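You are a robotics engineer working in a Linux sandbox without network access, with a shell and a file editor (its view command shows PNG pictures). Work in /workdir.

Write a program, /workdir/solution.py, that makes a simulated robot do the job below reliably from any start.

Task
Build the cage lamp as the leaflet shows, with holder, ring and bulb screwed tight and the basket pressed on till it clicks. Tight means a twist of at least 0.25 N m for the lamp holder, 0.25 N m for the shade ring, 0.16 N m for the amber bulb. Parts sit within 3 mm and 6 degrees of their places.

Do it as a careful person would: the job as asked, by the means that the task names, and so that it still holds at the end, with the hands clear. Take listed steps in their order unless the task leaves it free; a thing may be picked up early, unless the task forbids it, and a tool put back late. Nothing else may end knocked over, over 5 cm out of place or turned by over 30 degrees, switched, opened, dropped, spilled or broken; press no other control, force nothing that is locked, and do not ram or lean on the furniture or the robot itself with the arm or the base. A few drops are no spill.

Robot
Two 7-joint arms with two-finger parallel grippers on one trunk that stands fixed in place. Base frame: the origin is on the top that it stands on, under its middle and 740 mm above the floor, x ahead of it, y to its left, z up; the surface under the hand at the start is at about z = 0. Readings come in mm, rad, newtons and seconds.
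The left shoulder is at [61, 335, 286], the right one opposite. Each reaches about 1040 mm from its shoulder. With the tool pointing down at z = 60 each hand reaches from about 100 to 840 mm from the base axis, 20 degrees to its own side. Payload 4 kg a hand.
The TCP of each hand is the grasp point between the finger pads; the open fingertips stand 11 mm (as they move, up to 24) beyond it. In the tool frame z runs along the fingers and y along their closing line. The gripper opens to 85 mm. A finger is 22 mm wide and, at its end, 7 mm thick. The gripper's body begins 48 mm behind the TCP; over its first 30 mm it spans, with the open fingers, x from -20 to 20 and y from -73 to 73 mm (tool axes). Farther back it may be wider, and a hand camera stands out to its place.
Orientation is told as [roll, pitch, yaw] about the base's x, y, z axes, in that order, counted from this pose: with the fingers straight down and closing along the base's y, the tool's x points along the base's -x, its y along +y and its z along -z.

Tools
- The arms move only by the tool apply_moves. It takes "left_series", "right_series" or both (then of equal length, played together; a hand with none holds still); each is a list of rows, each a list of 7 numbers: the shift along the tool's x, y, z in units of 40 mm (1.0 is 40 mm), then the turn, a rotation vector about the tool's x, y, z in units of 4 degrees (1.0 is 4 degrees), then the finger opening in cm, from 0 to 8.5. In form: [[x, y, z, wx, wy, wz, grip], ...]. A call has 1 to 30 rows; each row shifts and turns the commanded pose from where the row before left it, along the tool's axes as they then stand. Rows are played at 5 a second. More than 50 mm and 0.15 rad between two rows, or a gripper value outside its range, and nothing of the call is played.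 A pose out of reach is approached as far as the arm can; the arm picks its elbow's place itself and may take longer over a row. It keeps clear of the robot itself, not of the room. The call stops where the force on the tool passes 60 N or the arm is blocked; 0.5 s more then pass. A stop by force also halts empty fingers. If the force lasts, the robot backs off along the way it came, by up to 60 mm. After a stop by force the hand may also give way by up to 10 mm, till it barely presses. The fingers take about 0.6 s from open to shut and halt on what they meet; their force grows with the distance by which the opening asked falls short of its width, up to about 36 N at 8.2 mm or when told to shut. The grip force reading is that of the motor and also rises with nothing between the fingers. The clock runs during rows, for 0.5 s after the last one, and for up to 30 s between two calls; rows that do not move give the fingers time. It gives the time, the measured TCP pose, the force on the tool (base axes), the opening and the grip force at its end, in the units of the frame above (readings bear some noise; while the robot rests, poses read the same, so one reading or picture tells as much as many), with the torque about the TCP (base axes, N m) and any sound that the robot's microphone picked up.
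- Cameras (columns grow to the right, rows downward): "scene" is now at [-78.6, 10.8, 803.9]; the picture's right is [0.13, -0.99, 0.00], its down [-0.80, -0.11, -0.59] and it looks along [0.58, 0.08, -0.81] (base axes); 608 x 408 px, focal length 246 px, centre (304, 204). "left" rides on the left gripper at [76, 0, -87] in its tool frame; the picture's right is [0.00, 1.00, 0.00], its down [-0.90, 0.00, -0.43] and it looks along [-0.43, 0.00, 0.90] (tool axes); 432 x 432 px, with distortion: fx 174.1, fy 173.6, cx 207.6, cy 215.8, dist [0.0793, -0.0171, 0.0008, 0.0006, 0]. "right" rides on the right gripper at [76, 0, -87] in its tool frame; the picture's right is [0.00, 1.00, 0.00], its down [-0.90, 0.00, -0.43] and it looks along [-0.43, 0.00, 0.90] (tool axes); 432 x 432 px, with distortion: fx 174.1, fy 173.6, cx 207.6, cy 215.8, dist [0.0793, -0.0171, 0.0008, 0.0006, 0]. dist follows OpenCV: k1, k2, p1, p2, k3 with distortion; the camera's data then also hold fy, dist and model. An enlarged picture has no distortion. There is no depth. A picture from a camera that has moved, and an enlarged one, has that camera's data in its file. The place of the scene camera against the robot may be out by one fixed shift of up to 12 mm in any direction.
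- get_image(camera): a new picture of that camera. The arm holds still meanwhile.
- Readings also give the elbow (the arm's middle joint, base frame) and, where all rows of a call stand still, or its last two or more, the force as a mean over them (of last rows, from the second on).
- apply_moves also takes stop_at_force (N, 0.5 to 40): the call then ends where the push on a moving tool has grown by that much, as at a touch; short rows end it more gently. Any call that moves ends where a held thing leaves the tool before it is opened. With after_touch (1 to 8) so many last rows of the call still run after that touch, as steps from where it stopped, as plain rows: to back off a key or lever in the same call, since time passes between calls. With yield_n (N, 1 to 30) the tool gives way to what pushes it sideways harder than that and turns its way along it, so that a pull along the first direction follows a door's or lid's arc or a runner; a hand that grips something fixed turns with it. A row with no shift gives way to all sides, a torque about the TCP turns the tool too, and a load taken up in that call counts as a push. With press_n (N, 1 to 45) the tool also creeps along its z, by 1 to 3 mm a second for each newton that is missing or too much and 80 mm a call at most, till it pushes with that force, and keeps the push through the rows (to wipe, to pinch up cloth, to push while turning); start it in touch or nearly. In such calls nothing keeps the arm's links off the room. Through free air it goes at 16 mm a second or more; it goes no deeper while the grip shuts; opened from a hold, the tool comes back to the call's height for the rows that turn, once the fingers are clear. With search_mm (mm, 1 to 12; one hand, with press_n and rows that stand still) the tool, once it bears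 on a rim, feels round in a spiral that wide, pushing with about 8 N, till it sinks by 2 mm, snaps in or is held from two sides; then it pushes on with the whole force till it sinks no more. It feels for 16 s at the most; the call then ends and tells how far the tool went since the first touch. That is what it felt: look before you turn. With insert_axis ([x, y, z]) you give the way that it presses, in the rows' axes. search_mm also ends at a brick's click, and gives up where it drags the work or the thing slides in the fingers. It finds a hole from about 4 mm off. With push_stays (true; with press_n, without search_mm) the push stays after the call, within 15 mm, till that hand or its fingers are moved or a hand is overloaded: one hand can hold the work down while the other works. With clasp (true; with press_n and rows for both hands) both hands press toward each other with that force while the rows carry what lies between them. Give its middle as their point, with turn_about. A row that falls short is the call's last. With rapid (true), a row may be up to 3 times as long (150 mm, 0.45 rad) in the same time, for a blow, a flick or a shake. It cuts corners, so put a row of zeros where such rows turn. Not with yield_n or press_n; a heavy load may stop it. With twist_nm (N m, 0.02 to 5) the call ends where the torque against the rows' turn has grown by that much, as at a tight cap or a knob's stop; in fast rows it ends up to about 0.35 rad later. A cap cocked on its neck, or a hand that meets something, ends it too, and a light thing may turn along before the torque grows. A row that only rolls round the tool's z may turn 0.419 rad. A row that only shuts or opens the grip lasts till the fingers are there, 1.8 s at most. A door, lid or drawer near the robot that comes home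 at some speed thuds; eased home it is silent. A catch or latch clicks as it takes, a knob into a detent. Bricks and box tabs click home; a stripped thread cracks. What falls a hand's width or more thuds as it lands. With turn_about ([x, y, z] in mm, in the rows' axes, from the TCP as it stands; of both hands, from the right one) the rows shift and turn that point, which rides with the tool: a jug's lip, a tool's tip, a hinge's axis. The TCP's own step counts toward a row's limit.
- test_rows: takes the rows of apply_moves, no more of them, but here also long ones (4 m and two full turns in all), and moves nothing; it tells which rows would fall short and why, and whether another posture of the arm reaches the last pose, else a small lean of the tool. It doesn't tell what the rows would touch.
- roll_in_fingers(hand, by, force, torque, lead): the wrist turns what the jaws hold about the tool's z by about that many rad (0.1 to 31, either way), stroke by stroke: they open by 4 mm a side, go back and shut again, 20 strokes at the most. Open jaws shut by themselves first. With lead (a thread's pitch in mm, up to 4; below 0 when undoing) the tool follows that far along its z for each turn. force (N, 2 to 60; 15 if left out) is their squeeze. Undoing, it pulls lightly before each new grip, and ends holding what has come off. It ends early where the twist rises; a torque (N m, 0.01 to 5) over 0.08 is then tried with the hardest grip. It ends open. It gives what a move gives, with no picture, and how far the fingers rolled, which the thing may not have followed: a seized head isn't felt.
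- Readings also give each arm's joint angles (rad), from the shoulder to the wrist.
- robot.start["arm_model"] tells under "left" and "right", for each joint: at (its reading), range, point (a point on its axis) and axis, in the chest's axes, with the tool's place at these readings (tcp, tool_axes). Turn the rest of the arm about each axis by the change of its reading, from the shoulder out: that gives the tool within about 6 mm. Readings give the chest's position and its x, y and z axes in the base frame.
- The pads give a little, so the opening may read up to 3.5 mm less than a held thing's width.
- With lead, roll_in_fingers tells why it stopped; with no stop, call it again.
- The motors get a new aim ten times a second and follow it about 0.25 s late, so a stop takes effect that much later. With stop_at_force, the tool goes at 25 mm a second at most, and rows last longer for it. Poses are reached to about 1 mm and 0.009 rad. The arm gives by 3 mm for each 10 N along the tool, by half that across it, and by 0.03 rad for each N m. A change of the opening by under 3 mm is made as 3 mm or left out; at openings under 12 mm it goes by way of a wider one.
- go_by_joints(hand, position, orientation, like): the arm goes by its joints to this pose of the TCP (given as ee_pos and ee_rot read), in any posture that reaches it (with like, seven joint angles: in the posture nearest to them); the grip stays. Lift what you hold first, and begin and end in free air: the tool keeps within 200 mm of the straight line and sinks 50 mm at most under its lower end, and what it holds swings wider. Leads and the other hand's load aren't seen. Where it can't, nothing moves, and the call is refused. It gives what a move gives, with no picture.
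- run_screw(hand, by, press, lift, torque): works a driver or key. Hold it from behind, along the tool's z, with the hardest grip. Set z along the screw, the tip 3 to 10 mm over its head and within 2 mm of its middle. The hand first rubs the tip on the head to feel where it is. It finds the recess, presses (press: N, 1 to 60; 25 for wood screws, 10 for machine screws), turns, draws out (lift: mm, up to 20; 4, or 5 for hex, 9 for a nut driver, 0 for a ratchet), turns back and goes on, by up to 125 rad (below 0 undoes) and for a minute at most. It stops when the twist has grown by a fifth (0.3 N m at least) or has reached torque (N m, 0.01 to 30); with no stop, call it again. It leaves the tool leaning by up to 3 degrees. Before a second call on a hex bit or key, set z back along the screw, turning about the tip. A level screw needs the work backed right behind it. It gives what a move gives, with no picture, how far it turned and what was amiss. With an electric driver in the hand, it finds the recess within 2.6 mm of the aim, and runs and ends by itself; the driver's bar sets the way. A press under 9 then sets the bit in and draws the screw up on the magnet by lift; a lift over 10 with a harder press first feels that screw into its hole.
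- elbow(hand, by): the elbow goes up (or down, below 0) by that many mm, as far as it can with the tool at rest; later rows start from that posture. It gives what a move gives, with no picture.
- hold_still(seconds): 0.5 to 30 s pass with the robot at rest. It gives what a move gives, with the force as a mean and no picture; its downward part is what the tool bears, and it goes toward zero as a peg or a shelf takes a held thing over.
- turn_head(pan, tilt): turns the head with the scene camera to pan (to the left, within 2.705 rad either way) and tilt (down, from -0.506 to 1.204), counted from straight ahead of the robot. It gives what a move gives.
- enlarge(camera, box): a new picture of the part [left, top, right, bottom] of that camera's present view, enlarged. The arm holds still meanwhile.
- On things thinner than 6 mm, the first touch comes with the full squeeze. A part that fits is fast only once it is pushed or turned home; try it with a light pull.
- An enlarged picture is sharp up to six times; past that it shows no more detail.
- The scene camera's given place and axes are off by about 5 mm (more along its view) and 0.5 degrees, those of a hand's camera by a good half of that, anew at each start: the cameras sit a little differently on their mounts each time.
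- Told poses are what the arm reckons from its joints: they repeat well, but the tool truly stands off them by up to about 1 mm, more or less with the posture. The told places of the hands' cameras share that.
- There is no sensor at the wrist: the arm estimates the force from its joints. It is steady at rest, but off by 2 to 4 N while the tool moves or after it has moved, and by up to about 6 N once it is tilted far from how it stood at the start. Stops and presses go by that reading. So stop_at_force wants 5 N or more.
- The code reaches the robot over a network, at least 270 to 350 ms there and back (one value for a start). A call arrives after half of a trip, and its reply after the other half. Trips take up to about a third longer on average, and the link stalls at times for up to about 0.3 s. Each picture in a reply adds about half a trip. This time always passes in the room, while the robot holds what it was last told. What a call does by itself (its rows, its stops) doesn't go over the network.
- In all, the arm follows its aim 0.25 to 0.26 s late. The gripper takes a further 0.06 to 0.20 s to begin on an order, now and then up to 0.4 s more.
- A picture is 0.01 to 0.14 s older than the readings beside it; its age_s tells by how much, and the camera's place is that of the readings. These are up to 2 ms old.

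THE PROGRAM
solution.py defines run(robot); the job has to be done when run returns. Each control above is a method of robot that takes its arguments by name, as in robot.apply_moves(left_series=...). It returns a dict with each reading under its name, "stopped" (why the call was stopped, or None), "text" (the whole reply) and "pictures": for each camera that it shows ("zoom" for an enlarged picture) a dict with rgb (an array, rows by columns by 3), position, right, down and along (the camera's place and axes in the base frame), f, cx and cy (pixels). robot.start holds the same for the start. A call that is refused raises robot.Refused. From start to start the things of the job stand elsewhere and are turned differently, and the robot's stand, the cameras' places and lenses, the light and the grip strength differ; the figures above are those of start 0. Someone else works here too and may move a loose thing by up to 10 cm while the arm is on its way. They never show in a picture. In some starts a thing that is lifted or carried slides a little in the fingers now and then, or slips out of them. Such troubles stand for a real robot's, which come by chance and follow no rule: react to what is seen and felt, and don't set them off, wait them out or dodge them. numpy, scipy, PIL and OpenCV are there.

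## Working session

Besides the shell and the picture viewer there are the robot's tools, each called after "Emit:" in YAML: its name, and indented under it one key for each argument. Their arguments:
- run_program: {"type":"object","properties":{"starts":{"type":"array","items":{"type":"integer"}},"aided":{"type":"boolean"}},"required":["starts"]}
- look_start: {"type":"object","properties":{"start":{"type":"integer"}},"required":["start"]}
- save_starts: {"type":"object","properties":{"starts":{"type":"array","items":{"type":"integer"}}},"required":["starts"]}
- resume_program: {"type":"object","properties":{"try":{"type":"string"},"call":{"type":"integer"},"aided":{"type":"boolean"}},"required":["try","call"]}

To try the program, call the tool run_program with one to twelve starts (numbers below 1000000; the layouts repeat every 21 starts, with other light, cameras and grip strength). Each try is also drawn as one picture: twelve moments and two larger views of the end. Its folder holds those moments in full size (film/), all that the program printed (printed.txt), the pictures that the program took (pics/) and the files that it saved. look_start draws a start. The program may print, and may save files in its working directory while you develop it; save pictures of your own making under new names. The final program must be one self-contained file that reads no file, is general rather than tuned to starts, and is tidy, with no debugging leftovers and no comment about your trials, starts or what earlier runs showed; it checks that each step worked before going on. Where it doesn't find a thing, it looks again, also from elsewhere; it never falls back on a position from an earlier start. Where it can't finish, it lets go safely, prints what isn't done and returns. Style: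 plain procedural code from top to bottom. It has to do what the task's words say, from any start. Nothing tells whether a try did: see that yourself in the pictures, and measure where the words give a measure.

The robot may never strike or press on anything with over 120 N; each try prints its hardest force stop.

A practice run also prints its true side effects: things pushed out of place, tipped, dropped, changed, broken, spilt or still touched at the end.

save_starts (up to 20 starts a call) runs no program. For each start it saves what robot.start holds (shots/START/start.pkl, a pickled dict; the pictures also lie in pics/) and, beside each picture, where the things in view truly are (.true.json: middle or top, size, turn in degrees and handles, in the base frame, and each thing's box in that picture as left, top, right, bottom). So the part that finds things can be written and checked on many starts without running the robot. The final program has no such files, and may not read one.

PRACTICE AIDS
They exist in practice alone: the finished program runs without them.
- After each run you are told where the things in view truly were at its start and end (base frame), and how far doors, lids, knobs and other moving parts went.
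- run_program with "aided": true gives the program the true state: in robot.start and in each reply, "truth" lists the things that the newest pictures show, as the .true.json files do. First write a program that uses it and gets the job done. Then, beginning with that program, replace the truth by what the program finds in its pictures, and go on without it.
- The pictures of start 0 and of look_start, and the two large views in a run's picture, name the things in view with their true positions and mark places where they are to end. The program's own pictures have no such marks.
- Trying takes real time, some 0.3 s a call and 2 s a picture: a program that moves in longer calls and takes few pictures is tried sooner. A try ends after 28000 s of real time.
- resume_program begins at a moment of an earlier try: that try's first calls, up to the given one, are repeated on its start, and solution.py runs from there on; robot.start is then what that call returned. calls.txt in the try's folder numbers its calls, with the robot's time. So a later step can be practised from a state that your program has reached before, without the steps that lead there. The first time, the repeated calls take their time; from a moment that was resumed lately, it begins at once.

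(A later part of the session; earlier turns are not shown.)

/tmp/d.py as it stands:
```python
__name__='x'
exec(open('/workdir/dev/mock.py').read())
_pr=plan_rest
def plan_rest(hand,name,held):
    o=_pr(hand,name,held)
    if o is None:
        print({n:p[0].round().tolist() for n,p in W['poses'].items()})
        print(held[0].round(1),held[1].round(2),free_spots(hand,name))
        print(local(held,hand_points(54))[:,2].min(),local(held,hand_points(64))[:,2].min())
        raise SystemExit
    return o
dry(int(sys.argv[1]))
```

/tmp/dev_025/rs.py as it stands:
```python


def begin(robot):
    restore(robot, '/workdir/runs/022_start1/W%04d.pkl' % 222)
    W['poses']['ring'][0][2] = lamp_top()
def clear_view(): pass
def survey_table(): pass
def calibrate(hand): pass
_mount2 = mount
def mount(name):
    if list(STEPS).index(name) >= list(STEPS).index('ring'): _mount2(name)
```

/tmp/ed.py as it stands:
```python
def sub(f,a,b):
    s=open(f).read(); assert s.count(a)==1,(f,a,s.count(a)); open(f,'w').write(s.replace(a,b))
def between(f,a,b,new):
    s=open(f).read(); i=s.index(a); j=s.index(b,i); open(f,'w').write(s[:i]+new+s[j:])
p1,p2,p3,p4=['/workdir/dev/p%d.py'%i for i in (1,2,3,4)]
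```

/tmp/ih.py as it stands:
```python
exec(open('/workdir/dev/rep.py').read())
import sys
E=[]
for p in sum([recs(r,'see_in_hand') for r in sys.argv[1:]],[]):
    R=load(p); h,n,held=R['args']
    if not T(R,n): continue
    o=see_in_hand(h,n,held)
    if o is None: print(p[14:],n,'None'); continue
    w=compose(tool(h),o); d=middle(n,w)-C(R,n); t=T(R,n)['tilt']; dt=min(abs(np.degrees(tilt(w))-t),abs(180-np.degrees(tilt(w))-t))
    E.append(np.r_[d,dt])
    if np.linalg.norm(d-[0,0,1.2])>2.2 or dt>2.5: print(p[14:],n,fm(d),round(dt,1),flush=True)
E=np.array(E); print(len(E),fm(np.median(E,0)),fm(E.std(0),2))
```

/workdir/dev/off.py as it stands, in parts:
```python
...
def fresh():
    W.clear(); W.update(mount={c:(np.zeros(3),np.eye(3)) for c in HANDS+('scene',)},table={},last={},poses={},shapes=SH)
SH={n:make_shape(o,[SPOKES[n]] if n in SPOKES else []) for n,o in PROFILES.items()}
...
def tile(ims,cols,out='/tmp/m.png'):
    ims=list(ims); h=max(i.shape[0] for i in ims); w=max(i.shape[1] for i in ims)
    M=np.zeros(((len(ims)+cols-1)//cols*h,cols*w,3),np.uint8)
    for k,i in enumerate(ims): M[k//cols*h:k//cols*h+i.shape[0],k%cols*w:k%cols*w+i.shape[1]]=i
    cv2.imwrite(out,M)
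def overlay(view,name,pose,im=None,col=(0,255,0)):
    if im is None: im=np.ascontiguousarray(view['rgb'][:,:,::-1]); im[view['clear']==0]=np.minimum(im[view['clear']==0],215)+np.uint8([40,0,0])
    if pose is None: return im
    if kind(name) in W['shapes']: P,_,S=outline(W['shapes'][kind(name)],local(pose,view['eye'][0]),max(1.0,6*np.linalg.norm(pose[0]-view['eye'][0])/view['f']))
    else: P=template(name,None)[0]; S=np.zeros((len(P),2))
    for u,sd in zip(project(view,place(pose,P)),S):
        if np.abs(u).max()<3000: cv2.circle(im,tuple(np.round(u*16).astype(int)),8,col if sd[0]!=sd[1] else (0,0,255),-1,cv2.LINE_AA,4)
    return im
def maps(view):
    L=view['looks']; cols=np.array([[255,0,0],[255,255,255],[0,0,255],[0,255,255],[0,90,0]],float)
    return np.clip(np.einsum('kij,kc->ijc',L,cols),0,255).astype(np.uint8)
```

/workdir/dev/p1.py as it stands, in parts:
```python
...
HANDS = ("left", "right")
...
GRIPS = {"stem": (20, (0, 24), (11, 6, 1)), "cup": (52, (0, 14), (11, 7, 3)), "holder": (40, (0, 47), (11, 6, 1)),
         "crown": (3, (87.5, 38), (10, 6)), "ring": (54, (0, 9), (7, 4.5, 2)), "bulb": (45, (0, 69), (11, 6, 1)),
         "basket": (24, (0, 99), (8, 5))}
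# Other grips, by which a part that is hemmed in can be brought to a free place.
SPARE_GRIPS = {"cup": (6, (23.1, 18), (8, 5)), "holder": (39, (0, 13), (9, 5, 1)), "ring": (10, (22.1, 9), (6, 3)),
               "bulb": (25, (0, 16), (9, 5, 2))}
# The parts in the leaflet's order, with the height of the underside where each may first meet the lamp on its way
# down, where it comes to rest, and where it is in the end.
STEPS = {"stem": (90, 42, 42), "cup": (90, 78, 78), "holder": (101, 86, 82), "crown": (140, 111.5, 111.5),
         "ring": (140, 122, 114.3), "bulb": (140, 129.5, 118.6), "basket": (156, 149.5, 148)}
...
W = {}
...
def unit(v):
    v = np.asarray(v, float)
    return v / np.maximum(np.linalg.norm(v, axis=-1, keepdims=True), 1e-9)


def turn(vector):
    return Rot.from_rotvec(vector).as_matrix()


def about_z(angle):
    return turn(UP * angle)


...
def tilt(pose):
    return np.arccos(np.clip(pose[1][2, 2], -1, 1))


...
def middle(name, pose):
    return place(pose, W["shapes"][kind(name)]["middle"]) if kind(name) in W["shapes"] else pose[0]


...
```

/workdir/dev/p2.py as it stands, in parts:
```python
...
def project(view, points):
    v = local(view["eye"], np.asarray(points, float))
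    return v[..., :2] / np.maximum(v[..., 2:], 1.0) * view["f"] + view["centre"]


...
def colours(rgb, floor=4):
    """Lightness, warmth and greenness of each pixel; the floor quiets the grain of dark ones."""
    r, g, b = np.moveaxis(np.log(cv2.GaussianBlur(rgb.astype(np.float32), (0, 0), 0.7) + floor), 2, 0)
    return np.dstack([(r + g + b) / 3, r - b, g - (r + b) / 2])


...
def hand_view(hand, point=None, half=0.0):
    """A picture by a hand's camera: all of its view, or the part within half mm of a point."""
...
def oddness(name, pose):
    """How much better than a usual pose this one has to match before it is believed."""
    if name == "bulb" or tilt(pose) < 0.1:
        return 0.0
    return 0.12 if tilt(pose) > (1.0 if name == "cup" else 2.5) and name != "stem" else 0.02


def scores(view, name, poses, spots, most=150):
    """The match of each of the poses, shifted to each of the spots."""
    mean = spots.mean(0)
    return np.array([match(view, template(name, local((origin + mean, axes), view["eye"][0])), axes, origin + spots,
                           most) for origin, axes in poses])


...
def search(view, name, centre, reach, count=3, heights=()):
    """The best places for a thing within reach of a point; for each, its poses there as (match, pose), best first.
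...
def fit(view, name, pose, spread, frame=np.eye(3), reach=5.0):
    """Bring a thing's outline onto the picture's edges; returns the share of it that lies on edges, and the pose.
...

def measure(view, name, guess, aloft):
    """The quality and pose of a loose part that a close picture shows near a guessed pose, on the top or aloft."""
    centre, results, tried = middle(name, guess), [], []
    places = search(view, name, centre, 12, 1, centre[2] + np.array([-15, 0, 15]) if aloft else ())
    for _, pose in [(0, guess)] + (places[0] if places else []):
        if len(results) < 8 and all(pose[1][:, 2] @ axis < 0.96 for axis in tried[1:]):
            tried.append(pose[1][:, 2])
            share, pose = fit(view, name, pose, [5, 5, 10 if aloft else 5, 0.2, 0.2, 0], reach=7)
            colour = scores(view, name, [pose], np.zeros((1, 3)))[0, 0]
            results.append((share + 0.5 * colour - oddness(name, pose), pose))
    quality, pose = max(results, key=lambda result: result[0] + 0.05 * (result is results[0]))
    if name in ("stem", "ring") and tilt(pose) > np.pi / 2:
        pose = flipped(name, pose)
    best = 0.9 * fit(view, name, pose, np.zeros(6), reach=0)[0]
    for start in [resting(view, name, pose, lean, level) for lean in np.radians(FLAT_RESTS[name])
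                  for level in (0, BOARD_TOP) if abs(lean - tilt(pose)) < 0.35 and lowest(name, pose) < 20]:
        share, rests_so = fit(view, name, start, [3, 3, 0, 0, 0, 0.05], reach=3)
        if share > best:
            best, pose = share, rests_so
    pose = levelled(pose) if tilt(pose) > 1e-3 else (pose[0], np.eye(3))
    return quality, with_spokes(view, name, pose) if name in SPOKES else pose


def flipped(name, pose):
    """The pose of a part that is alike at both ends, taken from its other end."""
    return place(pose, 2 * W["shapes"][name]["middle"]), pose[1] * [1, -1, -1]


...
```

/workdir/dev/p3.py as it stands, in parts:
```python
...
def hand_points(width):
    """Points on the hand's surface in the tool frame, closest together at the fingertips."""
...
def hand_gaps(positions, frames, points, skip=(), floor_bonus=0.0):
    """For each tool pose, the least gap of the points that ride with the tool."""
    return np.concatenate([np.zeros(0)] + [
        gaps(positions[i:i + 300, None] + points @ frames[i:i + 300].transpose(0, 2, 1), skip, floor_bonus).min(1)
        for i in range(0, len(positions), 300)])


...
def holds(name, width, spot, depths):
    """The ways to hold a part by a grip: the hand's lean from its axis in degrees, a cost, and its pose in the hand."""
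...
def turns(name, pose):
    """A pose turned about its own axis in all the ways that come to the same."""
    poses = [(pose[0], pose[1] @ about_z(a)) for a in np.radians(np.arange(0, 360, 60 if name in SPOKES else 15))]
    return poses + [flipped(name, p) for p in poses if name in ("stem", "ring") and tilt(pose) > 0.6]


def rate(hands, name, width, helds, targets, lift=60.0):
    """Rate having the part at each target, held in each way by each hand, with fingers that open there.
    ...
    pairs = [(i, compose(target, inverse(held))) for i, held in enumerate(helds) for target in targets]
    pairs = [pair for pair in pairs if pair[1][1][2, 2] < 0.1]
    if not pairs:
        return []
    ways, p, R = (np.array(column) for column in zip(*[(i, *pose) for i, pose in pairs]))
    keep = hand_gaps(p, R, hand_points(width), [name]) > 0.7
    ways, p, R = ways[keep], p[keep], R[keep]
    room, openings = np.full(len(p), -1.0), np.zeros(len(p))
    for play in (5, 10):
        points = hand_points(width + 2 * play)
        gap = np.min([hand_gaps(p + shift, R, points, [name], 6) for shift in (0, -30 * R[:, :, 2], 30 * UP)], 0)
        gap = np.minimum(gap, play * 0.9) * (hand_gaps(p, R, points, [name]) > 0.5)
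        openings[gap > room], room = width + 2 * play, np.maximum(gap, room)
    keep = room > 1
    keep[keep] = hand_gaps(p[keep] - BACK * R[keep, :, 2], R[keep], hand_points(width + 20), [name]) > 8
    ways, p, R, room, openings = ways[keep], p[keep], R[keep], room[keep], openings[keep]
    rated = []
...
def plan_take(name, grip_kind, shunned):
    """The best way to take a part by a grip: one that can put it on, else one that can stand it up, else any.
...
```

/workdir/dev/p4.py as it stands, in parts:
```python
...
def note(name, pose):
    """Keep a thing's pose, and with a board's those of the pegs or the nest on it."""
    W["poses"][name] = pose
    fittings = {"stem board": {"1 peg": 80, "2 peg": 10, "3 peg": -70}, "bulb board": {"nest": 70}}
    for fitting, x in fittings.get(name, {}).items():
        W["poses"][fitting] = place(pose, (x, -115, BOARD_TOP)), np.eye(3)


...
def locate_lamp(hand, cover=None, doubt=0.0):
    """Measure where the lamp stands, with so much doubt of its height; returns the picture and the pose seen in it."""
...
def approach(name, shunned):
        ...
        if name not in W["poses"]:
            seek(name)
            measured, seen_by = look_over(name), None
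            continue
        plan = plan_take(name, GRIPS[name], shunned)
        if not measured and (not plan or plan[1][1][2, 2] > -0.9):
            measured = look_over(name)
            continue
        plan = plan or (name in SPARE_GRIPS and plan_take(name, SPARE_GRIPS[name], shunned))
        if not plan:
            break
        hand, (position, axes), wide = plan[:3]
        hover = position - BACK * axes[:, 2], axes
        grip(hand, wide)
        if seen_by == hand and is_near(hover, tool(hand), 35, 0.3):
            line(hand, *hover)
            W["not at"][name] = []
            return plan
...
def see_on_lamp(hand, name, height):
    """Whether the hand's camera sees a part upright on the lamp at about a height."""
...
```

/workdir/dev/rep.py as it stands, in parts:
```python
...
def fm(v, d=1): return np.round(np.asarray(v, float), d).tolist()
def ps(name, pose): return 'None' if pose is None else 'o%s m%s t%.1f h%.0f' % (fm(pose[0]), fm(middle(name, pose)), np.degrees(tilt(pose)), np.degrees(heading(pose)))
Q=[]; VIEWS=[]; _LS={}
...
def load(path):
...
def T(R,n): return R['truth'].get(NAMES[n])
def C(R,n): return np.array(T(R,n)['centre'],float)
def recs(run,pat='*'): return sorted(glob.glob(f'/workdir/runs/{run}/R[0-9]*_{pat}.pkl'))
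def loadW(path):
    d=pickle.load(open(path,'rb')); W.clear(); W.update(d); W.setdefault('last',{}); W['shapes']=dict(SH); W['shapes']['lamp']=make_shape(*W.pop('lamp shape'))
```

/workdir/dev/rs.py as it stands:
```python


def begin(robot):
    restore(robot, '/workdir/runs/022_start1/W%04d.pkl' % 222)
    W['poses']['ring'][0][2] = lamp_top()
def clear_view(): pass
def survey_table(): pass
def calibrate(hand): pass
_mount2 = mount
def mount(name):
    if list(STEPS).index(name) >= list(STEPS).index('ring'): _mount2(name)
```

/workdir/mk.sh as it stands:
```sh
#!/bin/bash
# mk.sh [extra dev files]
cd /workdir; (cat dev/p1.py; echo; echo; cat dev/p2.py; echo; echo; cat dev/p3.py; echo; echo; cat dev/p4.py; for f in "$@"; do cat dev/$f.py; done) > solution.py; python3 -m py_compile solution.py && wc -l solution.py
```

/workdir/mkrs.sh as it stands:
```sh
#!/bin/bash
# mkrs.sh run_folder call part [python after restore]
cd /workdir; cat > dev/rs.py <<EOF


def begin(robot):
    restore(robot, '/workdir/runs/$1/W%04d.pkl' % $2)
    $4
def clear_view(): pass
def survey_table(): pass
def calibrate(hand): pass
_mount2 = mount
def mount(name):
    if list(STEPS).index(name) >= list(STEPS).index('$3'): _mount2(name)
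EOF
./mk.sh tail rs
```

```bash
cd /workdir && export OMP_NUM_THREADS=1 OPENBLAS_NUM_THREADS=1 && cat > /tmp/e3.py <<'EOF'
exec(open('/tmp/ed.py').read())
between(p1,'SPARE_GRIPS = ','# The parts in the leaflet','''SPARE_GRIPS = {"cup": [(6, (23.1, 18), (8, 5))], "holder": [(39, (0, 13), (9, 5))], "ring": [(10, (22.1, 9), (6, 3))],
               "bulb": [(45, (0, 78), (6, 3)), (45, (0, 86), (8,)), (25, (0, 16), (9, 5, 2))]}
''')
sub(p3,'    for play in (5, 10):','    for play in (3.5, 5, 10):')
sub(p4,'''        plan = plan or (name in SPARE_GRIPS and plan_take(name, SPARE_GRIPS[name], shunned))
''','''        for spare in SPARE_GRIPS.get(name, ()):
            plan = plan or plan_take(name, spare, shunned)
''')
EOF
python3 /tmp/e3.py; cat > /tmp/a8.py <<'EOF'
exec(open('/workdir/dev/rep.py').read())
loadW('/workdir/runs/025_start136/W0360.pkl')
print(ps('bulb board',W['poses']['bulb board']), ps('bulb',W['poses']['bulb']))
for n in SPARE_GRIPS:
    for g in SPARE_GRIPS[n]: print(n,g,sorted({w[0] for w in holds(n,*g)}))
def show():
  for g in [GRIPS['bulb']]+SPARE_GRIPS['bulb']:
    ways=holds('bulb',*g)
    for o in rate(HANDS,'bulb',g[0],[w[2] for w in ways],turns('bulb',W['poses']['bulb']))[:4]:
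        print(g,'%.1f'%o[0],o[1],ways[o[2]][:2],fm(o[3][0]),fm(o[3][1][:,2],2),o[4],'gap %.1f'%hand_gaps(o[3][0][None],o[3][1][None],hand_points(o[4]),['bulb'])[0])
show(); print('true board')
note('bulb board',(np.array([711,209,0.]),about_z(np.radians(50)))); show()
print('initial')
for h in (-86,):
    ax=about_z(np.radians(h))@turn([0,np.pi/2,0]); W['poses']['bulb']=np.array([896,197,31.6])-ax@SH['bulb']['middle'],ax
    show()
EOF
python3 /tmp/a8.py
```

```text
o[711.2, 210.8, 0.0] m[711.2, 210.8, 0.0] t0.0 h51 o[890.6, 251.5, 12.5] m[892.2, 204.7, 28.7] t70.9 h-88
cup (6, (23.1, 18), (8, 5)) [0, 15, 30]
holder (39, (0, 13), (9, 5)) [90, 105, 120, 135]
ring (10, (22.1, 9), (6, 3)) [0, 15, 30]
bulb (45, (0, 78), (6, 3)) [0, 15, 30, 45, 60, 75, 90, 105, 120, 135]
bulb (45, (0, 86), (8,)) [0, 15, 30, 45, 60, 75, 90, 105, 120, 135]
bulb (25, (0, 16), (9, 5, 2)) [45, 60, 75, 90, 105, 120, 135]
(45, (0, 78), (6, 3)) 7.0 left (60, 1.5) [879.0, 171.0, 49.0] [0.74, 0.36, -0.57] 52.0 gap 0.5
(45, (0, 78), (6, 3)) 10.0 right (45, 1.5) [881.7, 166.9, 48.9] [0.59, 0.57, -0.57] 52.0 gap 1.1
(45, (0, 78), (6, 3)) 10.1 right (45, 1) [881.7, 166.9, 48.9] [0.59, 0.57, -0.57] 52.0 gap 1.1
(45, (0, 78), (6, 3)) 10.1 right (60, 1) [879.0, 171.0, 49.0] [0.74, 0.36, -0.57] 52.0 gap 0.5
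(45, (0, 86), (8,)) 4.5 left (60, 0.5) [884.8, 166.1, 51.1] [0.6, 0.29, -0.74] 65.0 gap 2.2
(45, (0, 86), (8,)) 5.9 left (60, 0) [884.8, 166.1, 51.1] [0.6, 0.29, -0.74] 65.0 gap 2.2
(45, (0, 86), (8,)) 7.0 left (75, 0.5) [883.7, 169.6, 51.0] [0.68, 0.04, -0.73] 52.0 gap 2.0
(45, (0, 86), (8,)) 7.8 left (75, 0) [883.7, 169.6, 51.0] [0.68, 0.04, -0.73] 52.0 gap 2.0
true board
(45, (0, 86), (8,)) 6.7 left (60, 0.5) [884.8, 166.1, 51.1] [0.6, 0.29, -0.74] 52.0 gap 1.8
(45, (0, 86), (8,)) 8.1 left (60, 0) [884.8, 166.1, 51.1] [0.6, 0.29, -0.74] 52.0 gap 1.8
(45, (0, 86), (8,)) 10.0 right (45, 0.5) [885.0, 162.2, 48.7] [0.59, 0.57, -0.57] 52.0 gap 0.9
(45, (0, 86), (8,)) 10.1 right (45, 0) [885.0, 162.2, 48.7] [0.59, 0.57, -0.57] 52.0 gap 0.9
initial
(25, (0, 16), (9, 5, 2)) 2.6 left (90, 2.5) [882.6, 229.6, 50.9] [0.5, 0.03, -0.87] 45.0 gap 8.0
(25, (0, 16), (9, 5, 2)) 2.7 left (90, 1.5) [884.1, 229.7, 48.3] [0.5, 0.03, -0.87] 45.0 gap 5.4
(25, (0, 16), (9, 5, 2)) 2.7 left (90, 0.5) [886.0, 229.9, 44.8] [0.5, 0.03, -0.87] 45.0 gap 1.9
(25, (0, 16), (9, 5, 2)) 2.8 left (105, 1.5) [884.0, 234.7, 47.7] [0.5, -0.22, -0.84] 45.0 gap 4.3
```

```bash
cd /workdir && python3 - <<'EOF'
exec(open('/tmp/ed.py').read())
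sub(p1,'[(45, (0, 78), (6, 3)), (45, (0, 86), (8,)),','[(45, (0, 86), (8,)),')
EOF
./mkrs.sh 025_start136 356 bulb
```

```text
1733 solution.py
```

Emit:
resume_program:
  try: "025_start136"
  call: 356
  aided: true

```text
start 136: the program ran to its end; ended at 932 s after 138 calls; force stops 0; side effects: none; picture: runs/026_start136/film.png
truly, at the start (base frame, mm): lamp base middle [439.0, 36.0, 45.0], turned -120.0 degrees; brass stem middle [475.0, -223.0, 27.0], turned -48.0 degrees; holder cup middle [425.0, -185.0, 21.0], turned 101.0 degrees; cage crown middle [273.0, -139.0, 30.0], turned 46.0 degrees; lamp holder middle [342.0, -343.0, 38.0], turned -168.0 degrees; shade ring middle [707.0, 63.0, 16.0], turned -99.0 degrees; amber bulb middle [896.0, 197.0, 32.0], turned 94.0 degrees; cage basket middle [669.0, 244.0, 61.0], turned 50.0 degrees; cage lamp leaflet middle [295.0, 234.0, 133.0], turned 49.0 degrees; lamp stem board middle [312.0, -178.0, 11.0], turned 46.0 degrees; lamp bulb board middle [711.0, 209.0, 14.0], turned 50.0 degrees
truly, at the end (base frame, mm): lamp base middle [440.0, 36.0, 45.0], turned -120.0 degrees; brass stem middle [440.0, 37.0, 60.0], turned -35.0 degrees; holder cup middle [440.0, 37.0, 89.0], turned 98.0 degrees; cage crown middle [438.0, 37.0, 133.0], turned -1.0 degrees; lamp holder middle [440.0, 36.0, 111.0], turned -96.0 degrees; shade ring middle [440.0, 36.0, 121.0], turned 166.0 degrees; amber bulb middle [440.0, 36.0, 168.0], turned 30.0 degrees; cage basket middle [438.0, 37.0, 200.0], turned -2.0 degrees; cage lamp leaflet middle [295.0, 234.0, 133.0], turned 49.0 degrees
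The lamp is built.
```

```bash
cd /workdir && grep -vE "^  [0-9]+ t" runs/026_start136/log.txt | cut -c1-230
```

```text
> mount bulb call 356
> take bulb call 356
> plan_take bulb call 356
= plan_take bulb  None
> look_over bulb call 356
> measure bulb False call 360
= measure bulb False  1.25 o[890.7, 251.2, 11.8] m[892.2, 204.6, 28.4] t70.4 h-88
= locate left bulb R001_locate True o[890.7, 251.2, 11.8] m[892.2, 204.6, 28.4] t70.4 h-88 TRUE bulb [892.0, 204.0, 28.0] y120.0 t70
> plan_take bulb call 360
= plan_take bulb  None
> plan_take bulb call 360
= plan_take bulb  left [884.8, 166.2, 51.2] z[0.6, 0.28, -0.74] w65/45 lean60
> measure bulb False call 364
= measure bulb False  1.20 o[890.1, 251.3, 12.2] m[891.7, 204.7, 28.7] t70.5 h-88
= locate left bulb R002_locate True o[890.1, 251.3, 12.2] m[891.7, 204.7, 28.7] t70.5 h-88 TRUE bulb [892.0, 204.0, 28.0] y120.0 t70
> plan_take bulb call 364
= plan_take bulb  None
> plan_take bulb call 364
= plan_take bulb  left [884.3, 166.2, 51.4] z[0.6, 0.29, -0.74] w65/45 lean60
= see_in_hand left bulb R003_see_in_hand was [-74.8, -0.1, 56.7] now [-75.1, -0.1, 56.7] d0.2 world o[890.0, 251.6, 12.2] m[891.6, 204.9, 28.6] t70.7 h-16 TRUE bulb [892.0, 204.0, 28.0] y120.0 t70
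= see_in_hand left bulb R004_see_in_hand was [-75.1, -0.1, 56.7] now [-75.8, -0.4, 57.5] d0.4 world o[890.5, 252.5, 72.7] m[892.4, 205.7, 88.6] t71.3 h-16 TRUE bulb [893.0, 205.0, 88.0] y120.0 t70
> put_on left call 372
!! 374 go_by_joints REFUSED the robot refused a call (it found no way there; nothing moved)
= see_in_hand left bulb R005_see_in_hand was [-75.8, -0.4, 57.5] now [-75.8, -0.3, 56.7] d0.3 world o[438.4, 37.9, 179.8] m[438.3, 37.9, 229.3] t0.1 h-114 TRUE bulb [438.0, 37.0, 229.0] y31.0 t1
= locate_lamp left R006_locate_lamp o[439.6, 38.2, -0.0] m[439.6, 38.2, 87.2] t0.0 h66 TRUE lamp [439.0, 36.0, 45.0] y-120.0 t0
= put_on 65.0 underside 129.6
= locate_lamp left  o[438.3, 37.8, 0.0] m[438.3, 37.8, 87.2] t0.0 h61 TRUE lamp [439.0, 36.0, 45.0] y-120.0 t0
= see_on_lamp left bulb 129.5 R007_see_on_lamp True 0.81 o[437.4, 36.9, 129.5] m[438.5, 37.0, 179.0] t1.3 h61 TRUE bulb [439.0, 36.0, 179.0] y31.0 t0 TRUE lamp [439.0, 36.0, 45.0] y-120.0 t0
> screw bulb call 387
= locate_lamp left R008_locate_lamp o[438.7, 37.4, 0.0] m[438.7, 37.4, 87.2] t0.0 h60 TRUE lamp [439.0, 36.0, 45.0] y-120.0 t0
> tighten bulb turned 1045 call 433
= tighten True turned 1085 call 458 Fz 14.8 15 11 17 17 12 16 24 20 23 20 26 29 24 31 34 28 35 32 35 34 31 55 66 89
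= locate_lamp left  o[438.4, 37.1, 0.0] m[438.4, 37.1, 87.2] t0.0 h58 TRUE lamp [440.0, 36.0, 45.0] y-120.0 t0
= see_on_lamp left bulb 118.6 R009_see_on_lamp True 0.62 o[439.7, 37.4, 118.0] m[439.5, 36.9, 167.5] t0.7 h58 TRUE bulb [440.0, 36.0, 168.0] y30.0 t0 TRUE lamp [440.0, 36.0, 45.0] y-120.0 t0
> mount basket call 463
> take basket call 463
> plan_take basket call 463
= plan_take basket  left [667.5, 250.8, 119.8] z[0.0, 0.0, -1.0] w44/24 lean0
> measure basket False call 467
= measure basket False  1.10 o[669.5, 243.9, 11.0] m[669.1, 243.8, 63.0] t0.4 h-129
= locate left basket R010_locate True o[669.5, 243.9, 11.0] m[669.1, 243.8, 63.0] t0.4 h-129 TRUE basket [669.0, 244.0, 61.0] y50.0 t0
> plan_take basket call 467
= plan_take basket  left [668.6, 243.8, 126.3] z[0.01, 0.0, -1.0] w44/24 lean0
= see_in_hand left basket R011_see_in_hand was [0.6, 0.6, 114.4] now [0.4, 0.5, 114.7] d0.1 world o[669.2, 244.0, 10.7] m[668.9, 244.1, 62.7] t0.4 h-9 TRUE basket [669.0, 244.0, 61.0] y50.0 t0
= see_in_hand left basket R012_see_in_hand was [0.4, 0.5, 114.7] now [-0.4, 0.3, 115.9] d0.2 world o[668.9, 244.1, 71.4] m[668.6, 244.1, 123.4] t0.3 h-9 TRUE basket [669.0, 244.0, 122.0] y50.0 t0
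> put_on left call 475
= see_in_hand left basket R013_see_in_hand was [-0.4, 0.3, 115.9] now [-0.6, -0.0, 115.5] d0.1 world o[439.0, 37.3, 243.0] m[438.8, 37.2, 295.0] t0.2 h-60 TRUE basket [439.0, 37.0, 293.0] y0.0 t0
= locate_lamp left R014_locate_lamp o[438.3, 37.9, 0.0] m[438.3, 37.9, 118.8] t0.0 h62 TRUE lamp [440.0, 36.0, 45.0] y-120.0 t0
= put_on 44.0 underside 150.7
> press_home left call 482
~ heard snap
= locate_lamp left  o[438.4, 37.8, 0.0] m[438.4, 37.8, 118.8] t0.0 h61 TRUE lamp [440.0, 36.0, 45.0] y-120.0 t0
= see_on_lamp left basket 148 R015_see_on_lamp True 0.71 o[438.4, 37.4, 149.3] m[438.3, 37.6, 201.3] t0.2 h61 TRUE basket [438.0, 37.0, 200.0] y-2.0 t0 TRUE lamp [440.0, 36.0, 45.0] y-120.0 t0
> get_clear call 492
```

View /workdir/runs/026_start136/film.png

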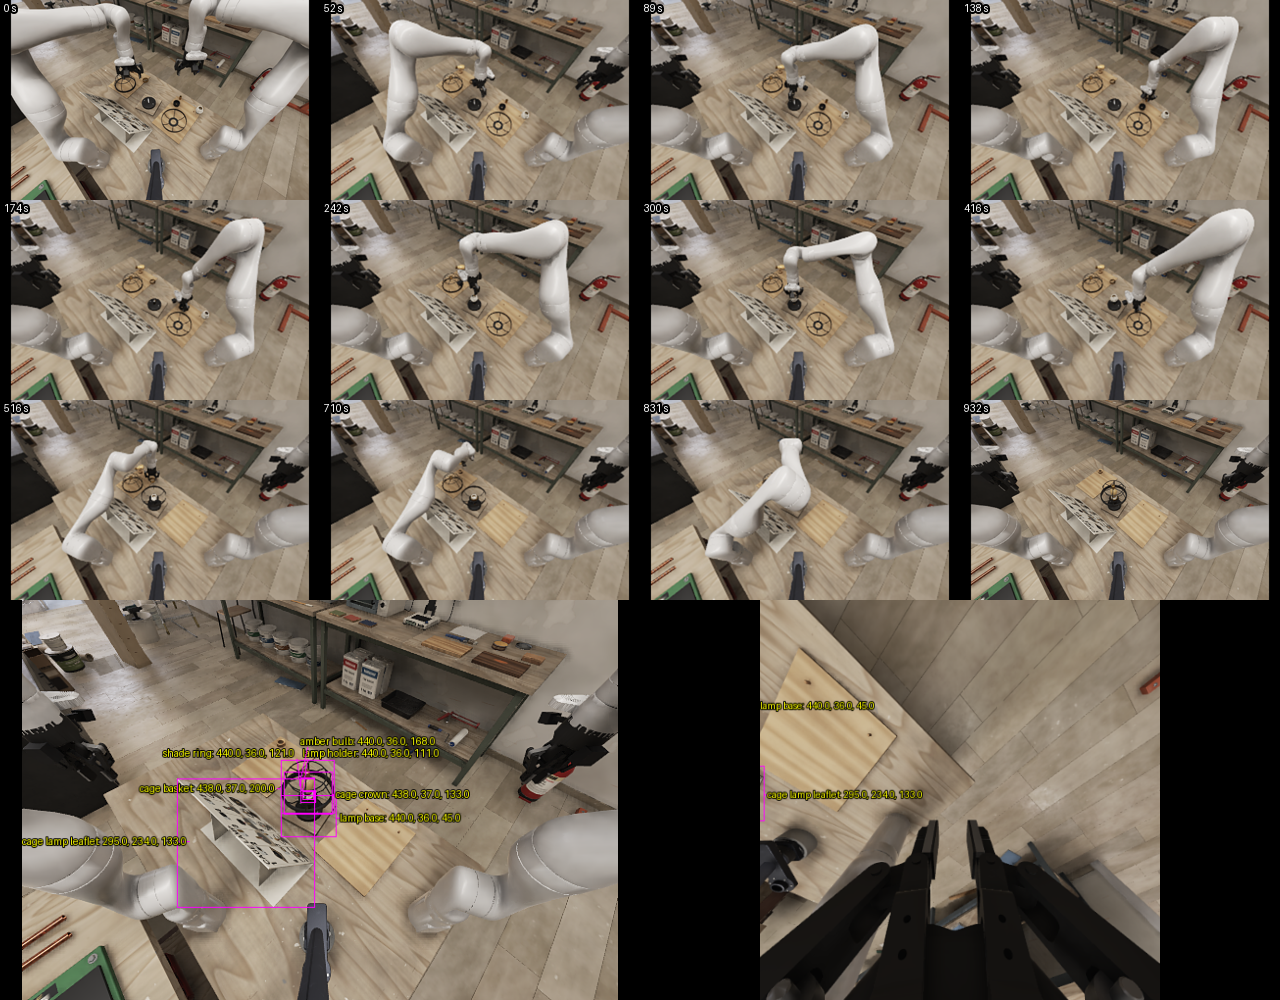

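```bash
cd /workdir && export OMP_NUM_THREADS=1 OPENBLAS_NUM_THREADS=1 && cat > /tmp/ds2.py <<'EOF'
exec(open('/workdir/dev/rep.py').read())
# re-measure every recorded close view with the present code, from the guess that the wide view gives
part=int(sys.argv[1]); out=[]
for f in sorted(glob.glob('/workdir/runs/02[2356]*/R*_locate.pkl'))[part::2]:
    R=load(f); hand,name=R['args']; prior=W['poses'][name]; t=T(R,name)
    if not t: continue
    calls=list(Q); Q[:]=calls[:1]; wide=hand_view(hand)
    for k,c in enumerate(calls[1:]):
        Q[:]=[c]; v=hand_view(hand,np.array(t['centre'],float),30)
        u=project(v,np.array(t['centre'],float)); sz=np.array(v['rgb'].shape[1::-1])
        inside=(np.abs(u-sz/2)<sz*0.2).all()
        eye=v['eye']; d=eye[1]@unit(np.r_[(sz/2-v['centre'])/v['f'],1]); z=t['centre'][2] if inside else 25
        ctr=eye[0]+d*(z-eye[0][2])/d[2]
        aloft=inside and t['centre'][2]>75
        if np.linalg.norm(middle(name,prior)-ctr)<14: guess=prior
        else:
            pl=search(wide,name,ctr,14,1,(z,) if aloft else ())
            if not pl: continue
            guess=pl[0][0][1]
        q,pose=measure(v,name,guess,aloft)
        out.append(dict(f=f,k=k,name=name,aloft=aloft,q=q,pose=pose,true=t,inside=inside))
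pickle.dump(out,open('/tmp/dn%d.pkl'%part,'wb'))
EOF
cat > /tmp/dn_show.py <<'EOF'
exec(open('/workdir/dev/rep.py').read()); fresh()
D=sorted(pickle.load(open('/tmp/dn0.pkl','rb'))+pickle.load(open('/tmp/dn1.pkl','rb')),key=lambda d:(d['name'],d['q']))
for n in STEPS:
    good=[];bad=[]
    for d in D:
        if d['name']!=n or d['pose'] is None: continue
        e=np.linalg.norm(middle(n,d['pose'])-d['true']['centre']); dt=abs(np.degrees(tilt(d['pose']))-d['true']['tilt'])
        if n in('ring','stem'): dt=min(dt,abs(180-np.degrees(tilt(d['pose']))-d['true']['tilt']))
        ok=e<4.5 and dt<8
        (good if ok else bad).append('%.2f'%d['q']+('a' if d['aloft'] else '')+('' if (ok and d['q']>0.8) or (not ok and d['q']<0.65 and not d['inside']) else '(%s.%d e%.0f dt%.0f)'%(d['f'][14:-11].replace('start',''),d['k'],e,dt)))
    print(n,'good',' '.join(good)); print('    bad',' '.join(bad))
EOF
(timeout 560 python3 /tmp/ds2.py 0 & timeout 560 python3 /tmp/ds2.py 1; wait); python3 /tmp/dn_show.py
```

```text
stem good 0.70(025_132/R017.0 e0 dt0) 0.74(025_143/R018.0 e1 dt0) 0.79(022_4/R017.0 e1 dt0) 0.82 0.87 0.91 0.96 1.04 1.11 1.11 1.12 1.12 1.15 1.16 1.16 1.17 1.21 1.21 1.22 1.22 1.24 1.24 1.25 1.29 1.30 1.30 1.31 1.39
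    bad 
cup good 0.92 1.01 1.11 1.16 1.20 1.20 1.20 1.21 1.21 1.22 1.23 1.25 1.25 1.26 1.26 1.26 1.26 1.27 1.27 1.27 1.28 1.28 1.29 1.29 1.30 1.30 1.30 1.30 1.34 1.36
    bad 
holder good 0.75(025_135/R027.2 e2 dt0) 0.79(025_146/R029.0 e2 dt0) 0.81 0.82 0.84 0.85 0.94 0.96 0.97 0.98 0.99 0.99 1.00 1.01 1.02 1.04 1.08 1.08 1.09 1.12 1.13 1.13 1.13 1.14 1.15 1.15 1.15 1.17
    bad 0.05 0.14 0.15 0.17 0.21 0.22 0.24 0.31 0.33 0.33 0.33 0.36 0.50 0.57 0.58 0.64 0.69(025_146/R031.0 e2 dt32)
crown good 1.07 1.08 1.14 1.15 1.17 1.17 1.18 1.19 1.21 1.22 1.22 1.22 1.23 1.23 1.24 1.24 1.24 1.25 1.25 1.27 1.28 1.28 1.28 1.29 1.29 1.30 1.30
    bad 
ring good 0.79(025_136/R045.0 e1 dt0) 0.81 0.83 0.89 0.93 1.05 1.24 1.25a 1.26a 1.28 1.29 1.31 1.31 1.31 1.32 1.32 1.32 1.32 1.32 1.33 1.33 1.33 1.33 1.34
    bad 0.51 0.54
bulb good 0.62(025_133/R059.2 e1 dt0) 0.78(025_133/R057.3 e1 dt0) 0.86 0.87 0.90 0.96 0.97 0.97 0.98 0.99 1.00 1.04 1.04 1.05 1.09 1.10 1.10 1.12 1.12 1.13 1.13 1.13 1.13 1.14 1.14 1.14 1.14 1.15 1.18 1.18 1.19 1.19 1.20 1.20 1.21 1.23 1.25 1.25 1.26 1.27 1.29 1.29 1.30 1.30 1.30 1.31 1.32 1.32
    bad 0.17 0.32(025_133/R059.1 e98 dt21) 0.33(025_133/R059.3 e129 dt0) 0.43(025_133/R059.0 e18 dt13) 0.52 0.56(025_137/R054.0 e45 dt84) 0.56(025_133/R057.0 e30 dt21) 0.59(025_137/R069.0 e38 dt23) 0.59(025_133/R061.0 e37 dt0) 0.65(025_137/R071.0 e40 dt23) 0.69(025_139/R062.0 e39 dt0)
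basket good 1.04 1.05 1.05 1.08 1.08 1.08 1.10 1.11 1.13 1.14 1.14 1.15 1.16 1.18 1.18 1.21 1.21 1.23 1.23 1.23
    bad 
```

```bash
cd /workdir && export OMP_NUM_THREADS=1 OPENBLAS_NUM_THREADS=1 && cat > /tmp/dn_view.py <<'EOF'
exec(open('/workdir/dev/rep.py').read()); fresh()
D=pickle.load(open('/tmp/dn0.pkl','rb'))+pickle.load(open('/tmp/dn1.pkl','rb'))
ims=[]
for key in sys.argv[1:]:
    for d in D:
        if '%s.%d'%(d['f'][14:-11].replace('start',''),d['k'])==key:
            R=load(d['f']); Q[:]=[Q[1+d['k']]]; v=hand_view(R['args'][0],np.zeros(3),30); print(key,d['q'],ps(d['name'],d['pose']),d['true'])
            ims+=[overlay(v,d['name'],d['pose']),maps(v)]
tile([cv2.resize(i,(330,330),interpolation=cv2.INTER_AREA) for i in ims],4)
EOF
python3 /tmp/dn_view.py 025_146/R031.0 025_146/R029.0 025_132/R017.0 025_143/R018.0 025_135/R027.2 025_142/R032.0 | cut -c1-250
```

```text
025_146/R031.0 0.6932097441773657 o[198.9, -407.0, 20.7] m[210.8, -381.3, 27.6] t76.2 h65 {'name': 'lamp holder', 'centre': [212.0, -380.0, 26.0], 'size': [55.0, 55.0, 58.0], 'yaw': -43.0, 'tilt': 108, 'foot_top_z': [-19.0, 72.0]}
025_146/R029.0 0.7937397549178513 o[222.4, -355.5, 36.5] m[210.9, -380.7, 27.3] t108.3 h66 {'name': 'lamp holder', 'centre': [212.0, -380.0, 26.0], 'size': [55.0, 55.0, 58.0], 'yaw': -43.0, 'tilt': 108, 'foot_top_z': [-19.0, 72.0]}
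025_132/R017.0 0.6958268536796616 o[247.3, 303.2, 0.0] m[247.3, 303.2, 18.0] t0.0 h0 {'name': 'brass stem', 'centre': [247.0, 303.0, 18.0], 'size': [20.0, 20.0, 36.0], 'yaw': -90.0, 'tilt': 180, 'foot_top_z': [0.0, 36.0]}
025_143/R018.0 0.7398047109016603 o[548.9, -361.2, 0.0] m[548.9, -361.2, 18.0] t0.0 h0 {'name': 'brass stem', 'centre': [550.0, -361.0, 18.0], 'size': [20.0, 20.0, 36.0], 'yaw': -135.0, 'tilt': 180, 'foot_top_z': [0.0, 36.0]}
025_135/R027.2 0.749989852922492 o[635.0, -355.2, 9.0] m[635.0, -355.2, 38.2] t0.0 h0 {'name': 'lamp holder', 'centre': [635.0, -357.0, 38.0], 'size': [55.0, 55.0, 58.0], 'yaw': -167.0, 'tilt': 0, 'foot_top_z': [9.0, 67.0]}
025_142/R032.0 0.8196505962345457 o[897.8, -141.6, 17.8] m[921.2, -156.2, 27.3] t71.0 h-32 {'name': 'lamp holder', 'centre': [921.0, -156.0, 27.0], 'size': [55.0, 55.0, 58.0], 'yaw': 58.0, 'tilt': 71, 'foot_top_z': [-8.0, 62.0]}
```

View /tmp/m.png

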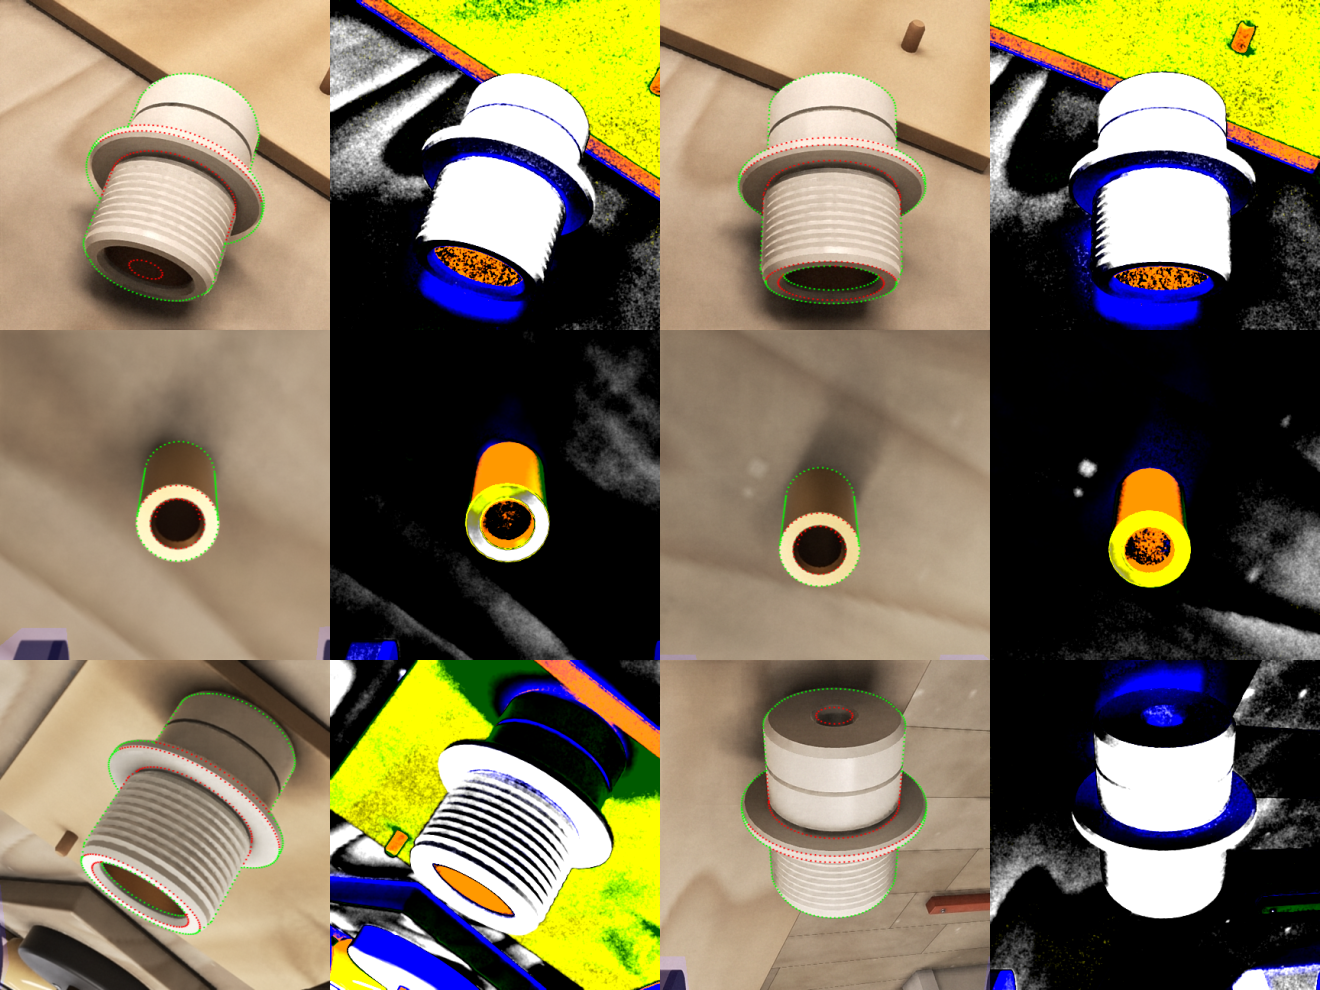

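```bash
cd /workdir && export OMP_NUM_THREADS=1 OPENBLAS_NUM_THREADS=1 && cat > /tmp/a9.py <<'EOF'
exec(open('/workdir/dev/rep.py').read()); fresh()
D=pickle.load(open('/tmp/dn0.pkl','rb'))+pickle.load(open('/tmp/dn1.pkl','rb'))
for d in D:
    if d['name']=='holder' and d['inside'] and 30<d['true']['tilt']<150:
        R=load(d['f']); Q[:]=[Q[1+d['k']]]; v=hand_view(R['args'][0],np.zeros(3),30); name='holder'
        out=[]
        for p in (d['pose'],flipped(name,d['pose'])):
            share,pose=fit(v,name,p,[5,5,5,.2,.2,0],reach=7); c=scores(v,name,[pose],np.zeros((1,3)))[0,0]
            out.append('sh%.2f c%.2f q%.2f t%.0f'%(share,c,share+.5*c,np.degrees(tilt(pose))))
        print(d['f'][14:-11],d['k'],'%.2f'%d['q'],d['true']['tilt'],out)
EOF
python3 /tmp/a9.py
```

```text
022_start1/R027 0 0.97 71 ['sh0.63 c0.72 q0.99 t72', 'sh0.61 c0.64 q0.93 t113']
025_start128/R029 0 0.84 107 ['sh0.50 c0.66 q0.83 t107', 'sh0.41 c0.67 q0.75 t73']
025_start142/R031 0 1.02 71 ['sh0.59 c0.90 q1.03 t72', 'sh0.43 c0.92 q0.90 t110']
025_start145/R027 0 0.85 107 ['sh0.54 c0.70 q0.89 t107', 'sh0.43 c0.69 q0.77 t73']
025_start146/R029 0 0.79 108 ['sh0.52 c0.58 q0.80 t108', 'sh0.43 c0.66 q0.76 t72']
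025_start146/R031 0 0.69 108 ['sh0.43 c0.61 q0.74 t72', 'sh0.49 c0.62 q0.79 t108']
025_start142/R032 0 0.82 71 ['sh0.55 c0.55 q0.83 t71', 'sh0.37 c0.61 q0.67 t114']
025_start142/R032 2 0.81 71 ['sh0.54 c0.53 q0.81 t71', 'sh0.37 c0.60 q0.67 t114']
025_start145/R026 0 1.04 107 ['sh0.63 c0.81 q1.04 t107', 'sh0.41 c0.71 q0.77 t74']
025_start146/R028 0 1.01 108 ['sh0.62 c0.83 q1.04 t108', 'sh0.40 c0.78 q0.79 t75']
025_start146/R030 0 0.94 108 ['sh0.56 c0.77 q0.94 t113', 'sh0.39 c0.70 q0.74 t69']
```

```bash
cd /workdir && export OMP_NUM_THREADS=1 OPENBLAS_NUM_THREADS=1 && python3 - <<'EOF'
exec(open('/tmp/ed.py').read())
between(p2,'def measure(view','    if name in ("stem", "ring") and tilt(pose) > np.pi / 2:','''def judge(view, name, guess, aloft):
    """The pose near a guess that suits a close picture best, after its quality by edges and colours."""
    share, pose = fit(view, name, guess, [5, 5, 10 if aloft else 5, 0.2, 0.2, 0], reach=7)
    return share + 0.5 * scores(view, name, [pose], np.zeros((1, 3)))[0, 0] - oddness(name, pose), pose


def measure(view, name, guess, aloft):
    """The quality and pose of a loose part that a close picture shows near a guessed pose, on the top or aloft."""
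    centre, results, tried = middle(name, guess), [judge(view, name, guess, aloft)], []
    places = search(view, name, centre, 12, 1, centre[2] + np.array([-15, 0, 15]) if aloft else ())
    for _, pose in places[0] if places else []:
        if len(tried) < 7 and all(pose[1][:, 2] @ axis < 0.96 for axis in tried):
            tried.append(pose[1][:, 2])
            results.append(judge(view, name, pose, aloft))
    if name == "holder":  # its two ends look much alike
        results.append(judge(view, name, flipped(name, max(results, key=lambda result: result[0])[1]), aloft))
    quality, pose = max(results, key=lambda result: result[0] + 0.05 * (result is results[0]))
''')
sub(p2,'"""The pose of a part that is alike at both ends, taken from its other end."""','"""The pose of a part, taken from its other end."""')
EOF
cat > /tmp/ol3.py <<'EOF'
exec(open('/workdir/dev/rep.py').read())
_fit=fit
def fit(*a,**k):
    global LF; LF=_fit(*a,**k); return LF
res={}
for f in recs('025_*','see_on_lamp'):
    R=load(f); h,n,z=R['args']
    try: o=see_on_lamp(h,n,z)
    except Trouble as e: print(f[14:],n,e); continue
    res.setdefault(n,[]).append('%.2f%s'%(LF[0],'' if o else '(NO %s true %s)'%(f[14:-16],T(R,n) and T(R,n)['centre'])))
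for n in res: print(n,' '.join(sorted(res[n])))
E=[]
for f in recs('025_*','locate_lamp'):
    R=load(f)
    if R['kw'].get('doubt'): continue
    try: v,p=locate_lamp(*R['args'],**R['kw'])
    except Trouble as e: print(f[14:],e); continue
    d=p[0][:2]-C(R,'lamp')[:2]; E.append(d)
    if np.linalg.norm(d)>2.6: print(f[14:],fm(d))
print(len(E),np.std(E,0))
EOF
(python3 /tmp/ih.py '025_*' > /tmp/o1.txt 2>&1 & python3 /tmp/ol3.py > /tmp/o2.txt 2>&1; wait); cat /tmp/o1.txt /tmp/o2.txt
```

```text
025_start128/R021_see_in_hand.pkl cup None
025_start128/R057_see_in_hand.pkl bulb [0.7, 1.8, -0.6] 1.0
025_start132/R039_see_in_hand.pkl crown None
025_start133/R073_see_in_hand.pkl bulb [-2.1, 1.2, 1.5] 0.4
025_start133/R074_see_in_hand.pkl bulb None
025_start135/R022_see_in_hand.pkl cup [-0.5, 2.5, 1.3] 0.3
025_start135/R023_see_in_hand.pkl cup [-0.6, 2.1, 1.6] 0.6
025_start135/R045_see_in_hand.pkl ring None
025_start137/R057_see_in_hand.pkl bulb [1.9, 2.0, 1.4] 0.1
025_start139/R063_see_in_hand.pkl bulb [-38.6, 0.2, 0.5] 0.3
025_start139/R064_see_in_hand.pkl bulb [-38.6, -0.7, 1.1] 0.5
025_start139/R065_see_in_hand.pkl bulb None
025_start139/R067_see_in_hand.pkl bulb None
025_start139/R069_see_in_hand.pkl bulb None
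025_start139/R071_see_in_hand.pkl bulb None
025_start139/R073_see_in_hand.pkl bulb None
025_start139/R079_see_in_hand.pkl bulb [1.2, -1.8, -0.0] 0.2
025_start143/R034_see_in_hand.pkl holder None
025_start143/R038_see_in_hand.pkl holder None
025_start145/R028_see_in_hand.pkl holder [0.1, -0.2, 0.7] 2.6
025_start145/R029_see_in_hand.pkl holder [-0.2, 0.5, 0.5] 2.8
025_start145/R039_see_in_hand.pkl crown [2.0, -1.5, 2.3] 0.3
025_start145/R041_see_in_hand.pkl crown [1.8, -0.2, 2.7] 0.3
025_start145/R058_see_in_hand.pkl bulb [-2.0, -1.3, -0.7] 0.8
270 [0.2, 0.1, 1.3, 0.3] [3.41, 0.72, 0.64, 0.3]
stem 0.41(NO 025_start131/R026 true [491.0, 42.0, 60.0]) 0.52 0.52 0.54 0.54 0.54 0.55 0.56 0.58 0.68 0.70 0.71 0.76
cup 0.65 0.77 0.80 0.85 0.85 0.85 0.85 0.85 0.85 0.86 0.88 0.88
holder 0.63 0.63 0.64 0.67 0.67 0.67 0.68 0.68 0.68 0.68 0.68 0.68 0.69 0.70 0.71 0.71 0.71 0.72 0.72 0.72
crown 0.68 0.68 0.70 0.71 0.72 0.73 0.73 0.73 0.74 0.75
ring 0.48 0.51 0.52 0.55 0.57 0.69 0.69 0.70 0.71 0.71 0.73 0.73 0.73 0.73 0.74 0.74 0.76 0.77 0.77 0.77
bulb 0.59 0.60 0.61 0.62 0.62 0.63 0.64 0.65 0.67 0.68 0.68 0.72 0.73 0.73 0.74 0.78
basket 0.69 0.70 0.71 0.73 0.73 0.73 0.74 0.77
025_start132/R060_locate_lamp.pkl the lamp is not where it stood
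025_start133/R065_locate_lamp.pkl the lamp is not where it stood
025_start133/R070_locate_lamp.pkl the lamp is not where it stood
025_start133/R075_locate_lamp.pkl the lamp is not where it stood
025_start137/R058_locate_lamp.pkl the lamp is not where it stood
025_start137/R063_locate_lamp.pkl the lamp is not where it stood
025_start137/R068_locate_lamp.pkl the lamp is not where it stood
025_start139/R060_locate_lamp.pkl the lamp is not where it stood
025_start139/R074_locate_lamp.pkl the lamp is not where it stood
Traceback (most recent call last):
  File "/tmp/ol3.py", line 16, in <module>
    try: v,p=locate_lamp(*R['args'],**R['kw'])
             ~~~~~~~~~~~^^^^^^^^^^^^^^^^^^^^^^
  File "<string>", line 132, in locate_lamp
  File "<string>", line 117, in lamp_view
  File "<string>", line 75, in hand_view
  File "<string>", line 7, in call
IndexError: list index out of range
```

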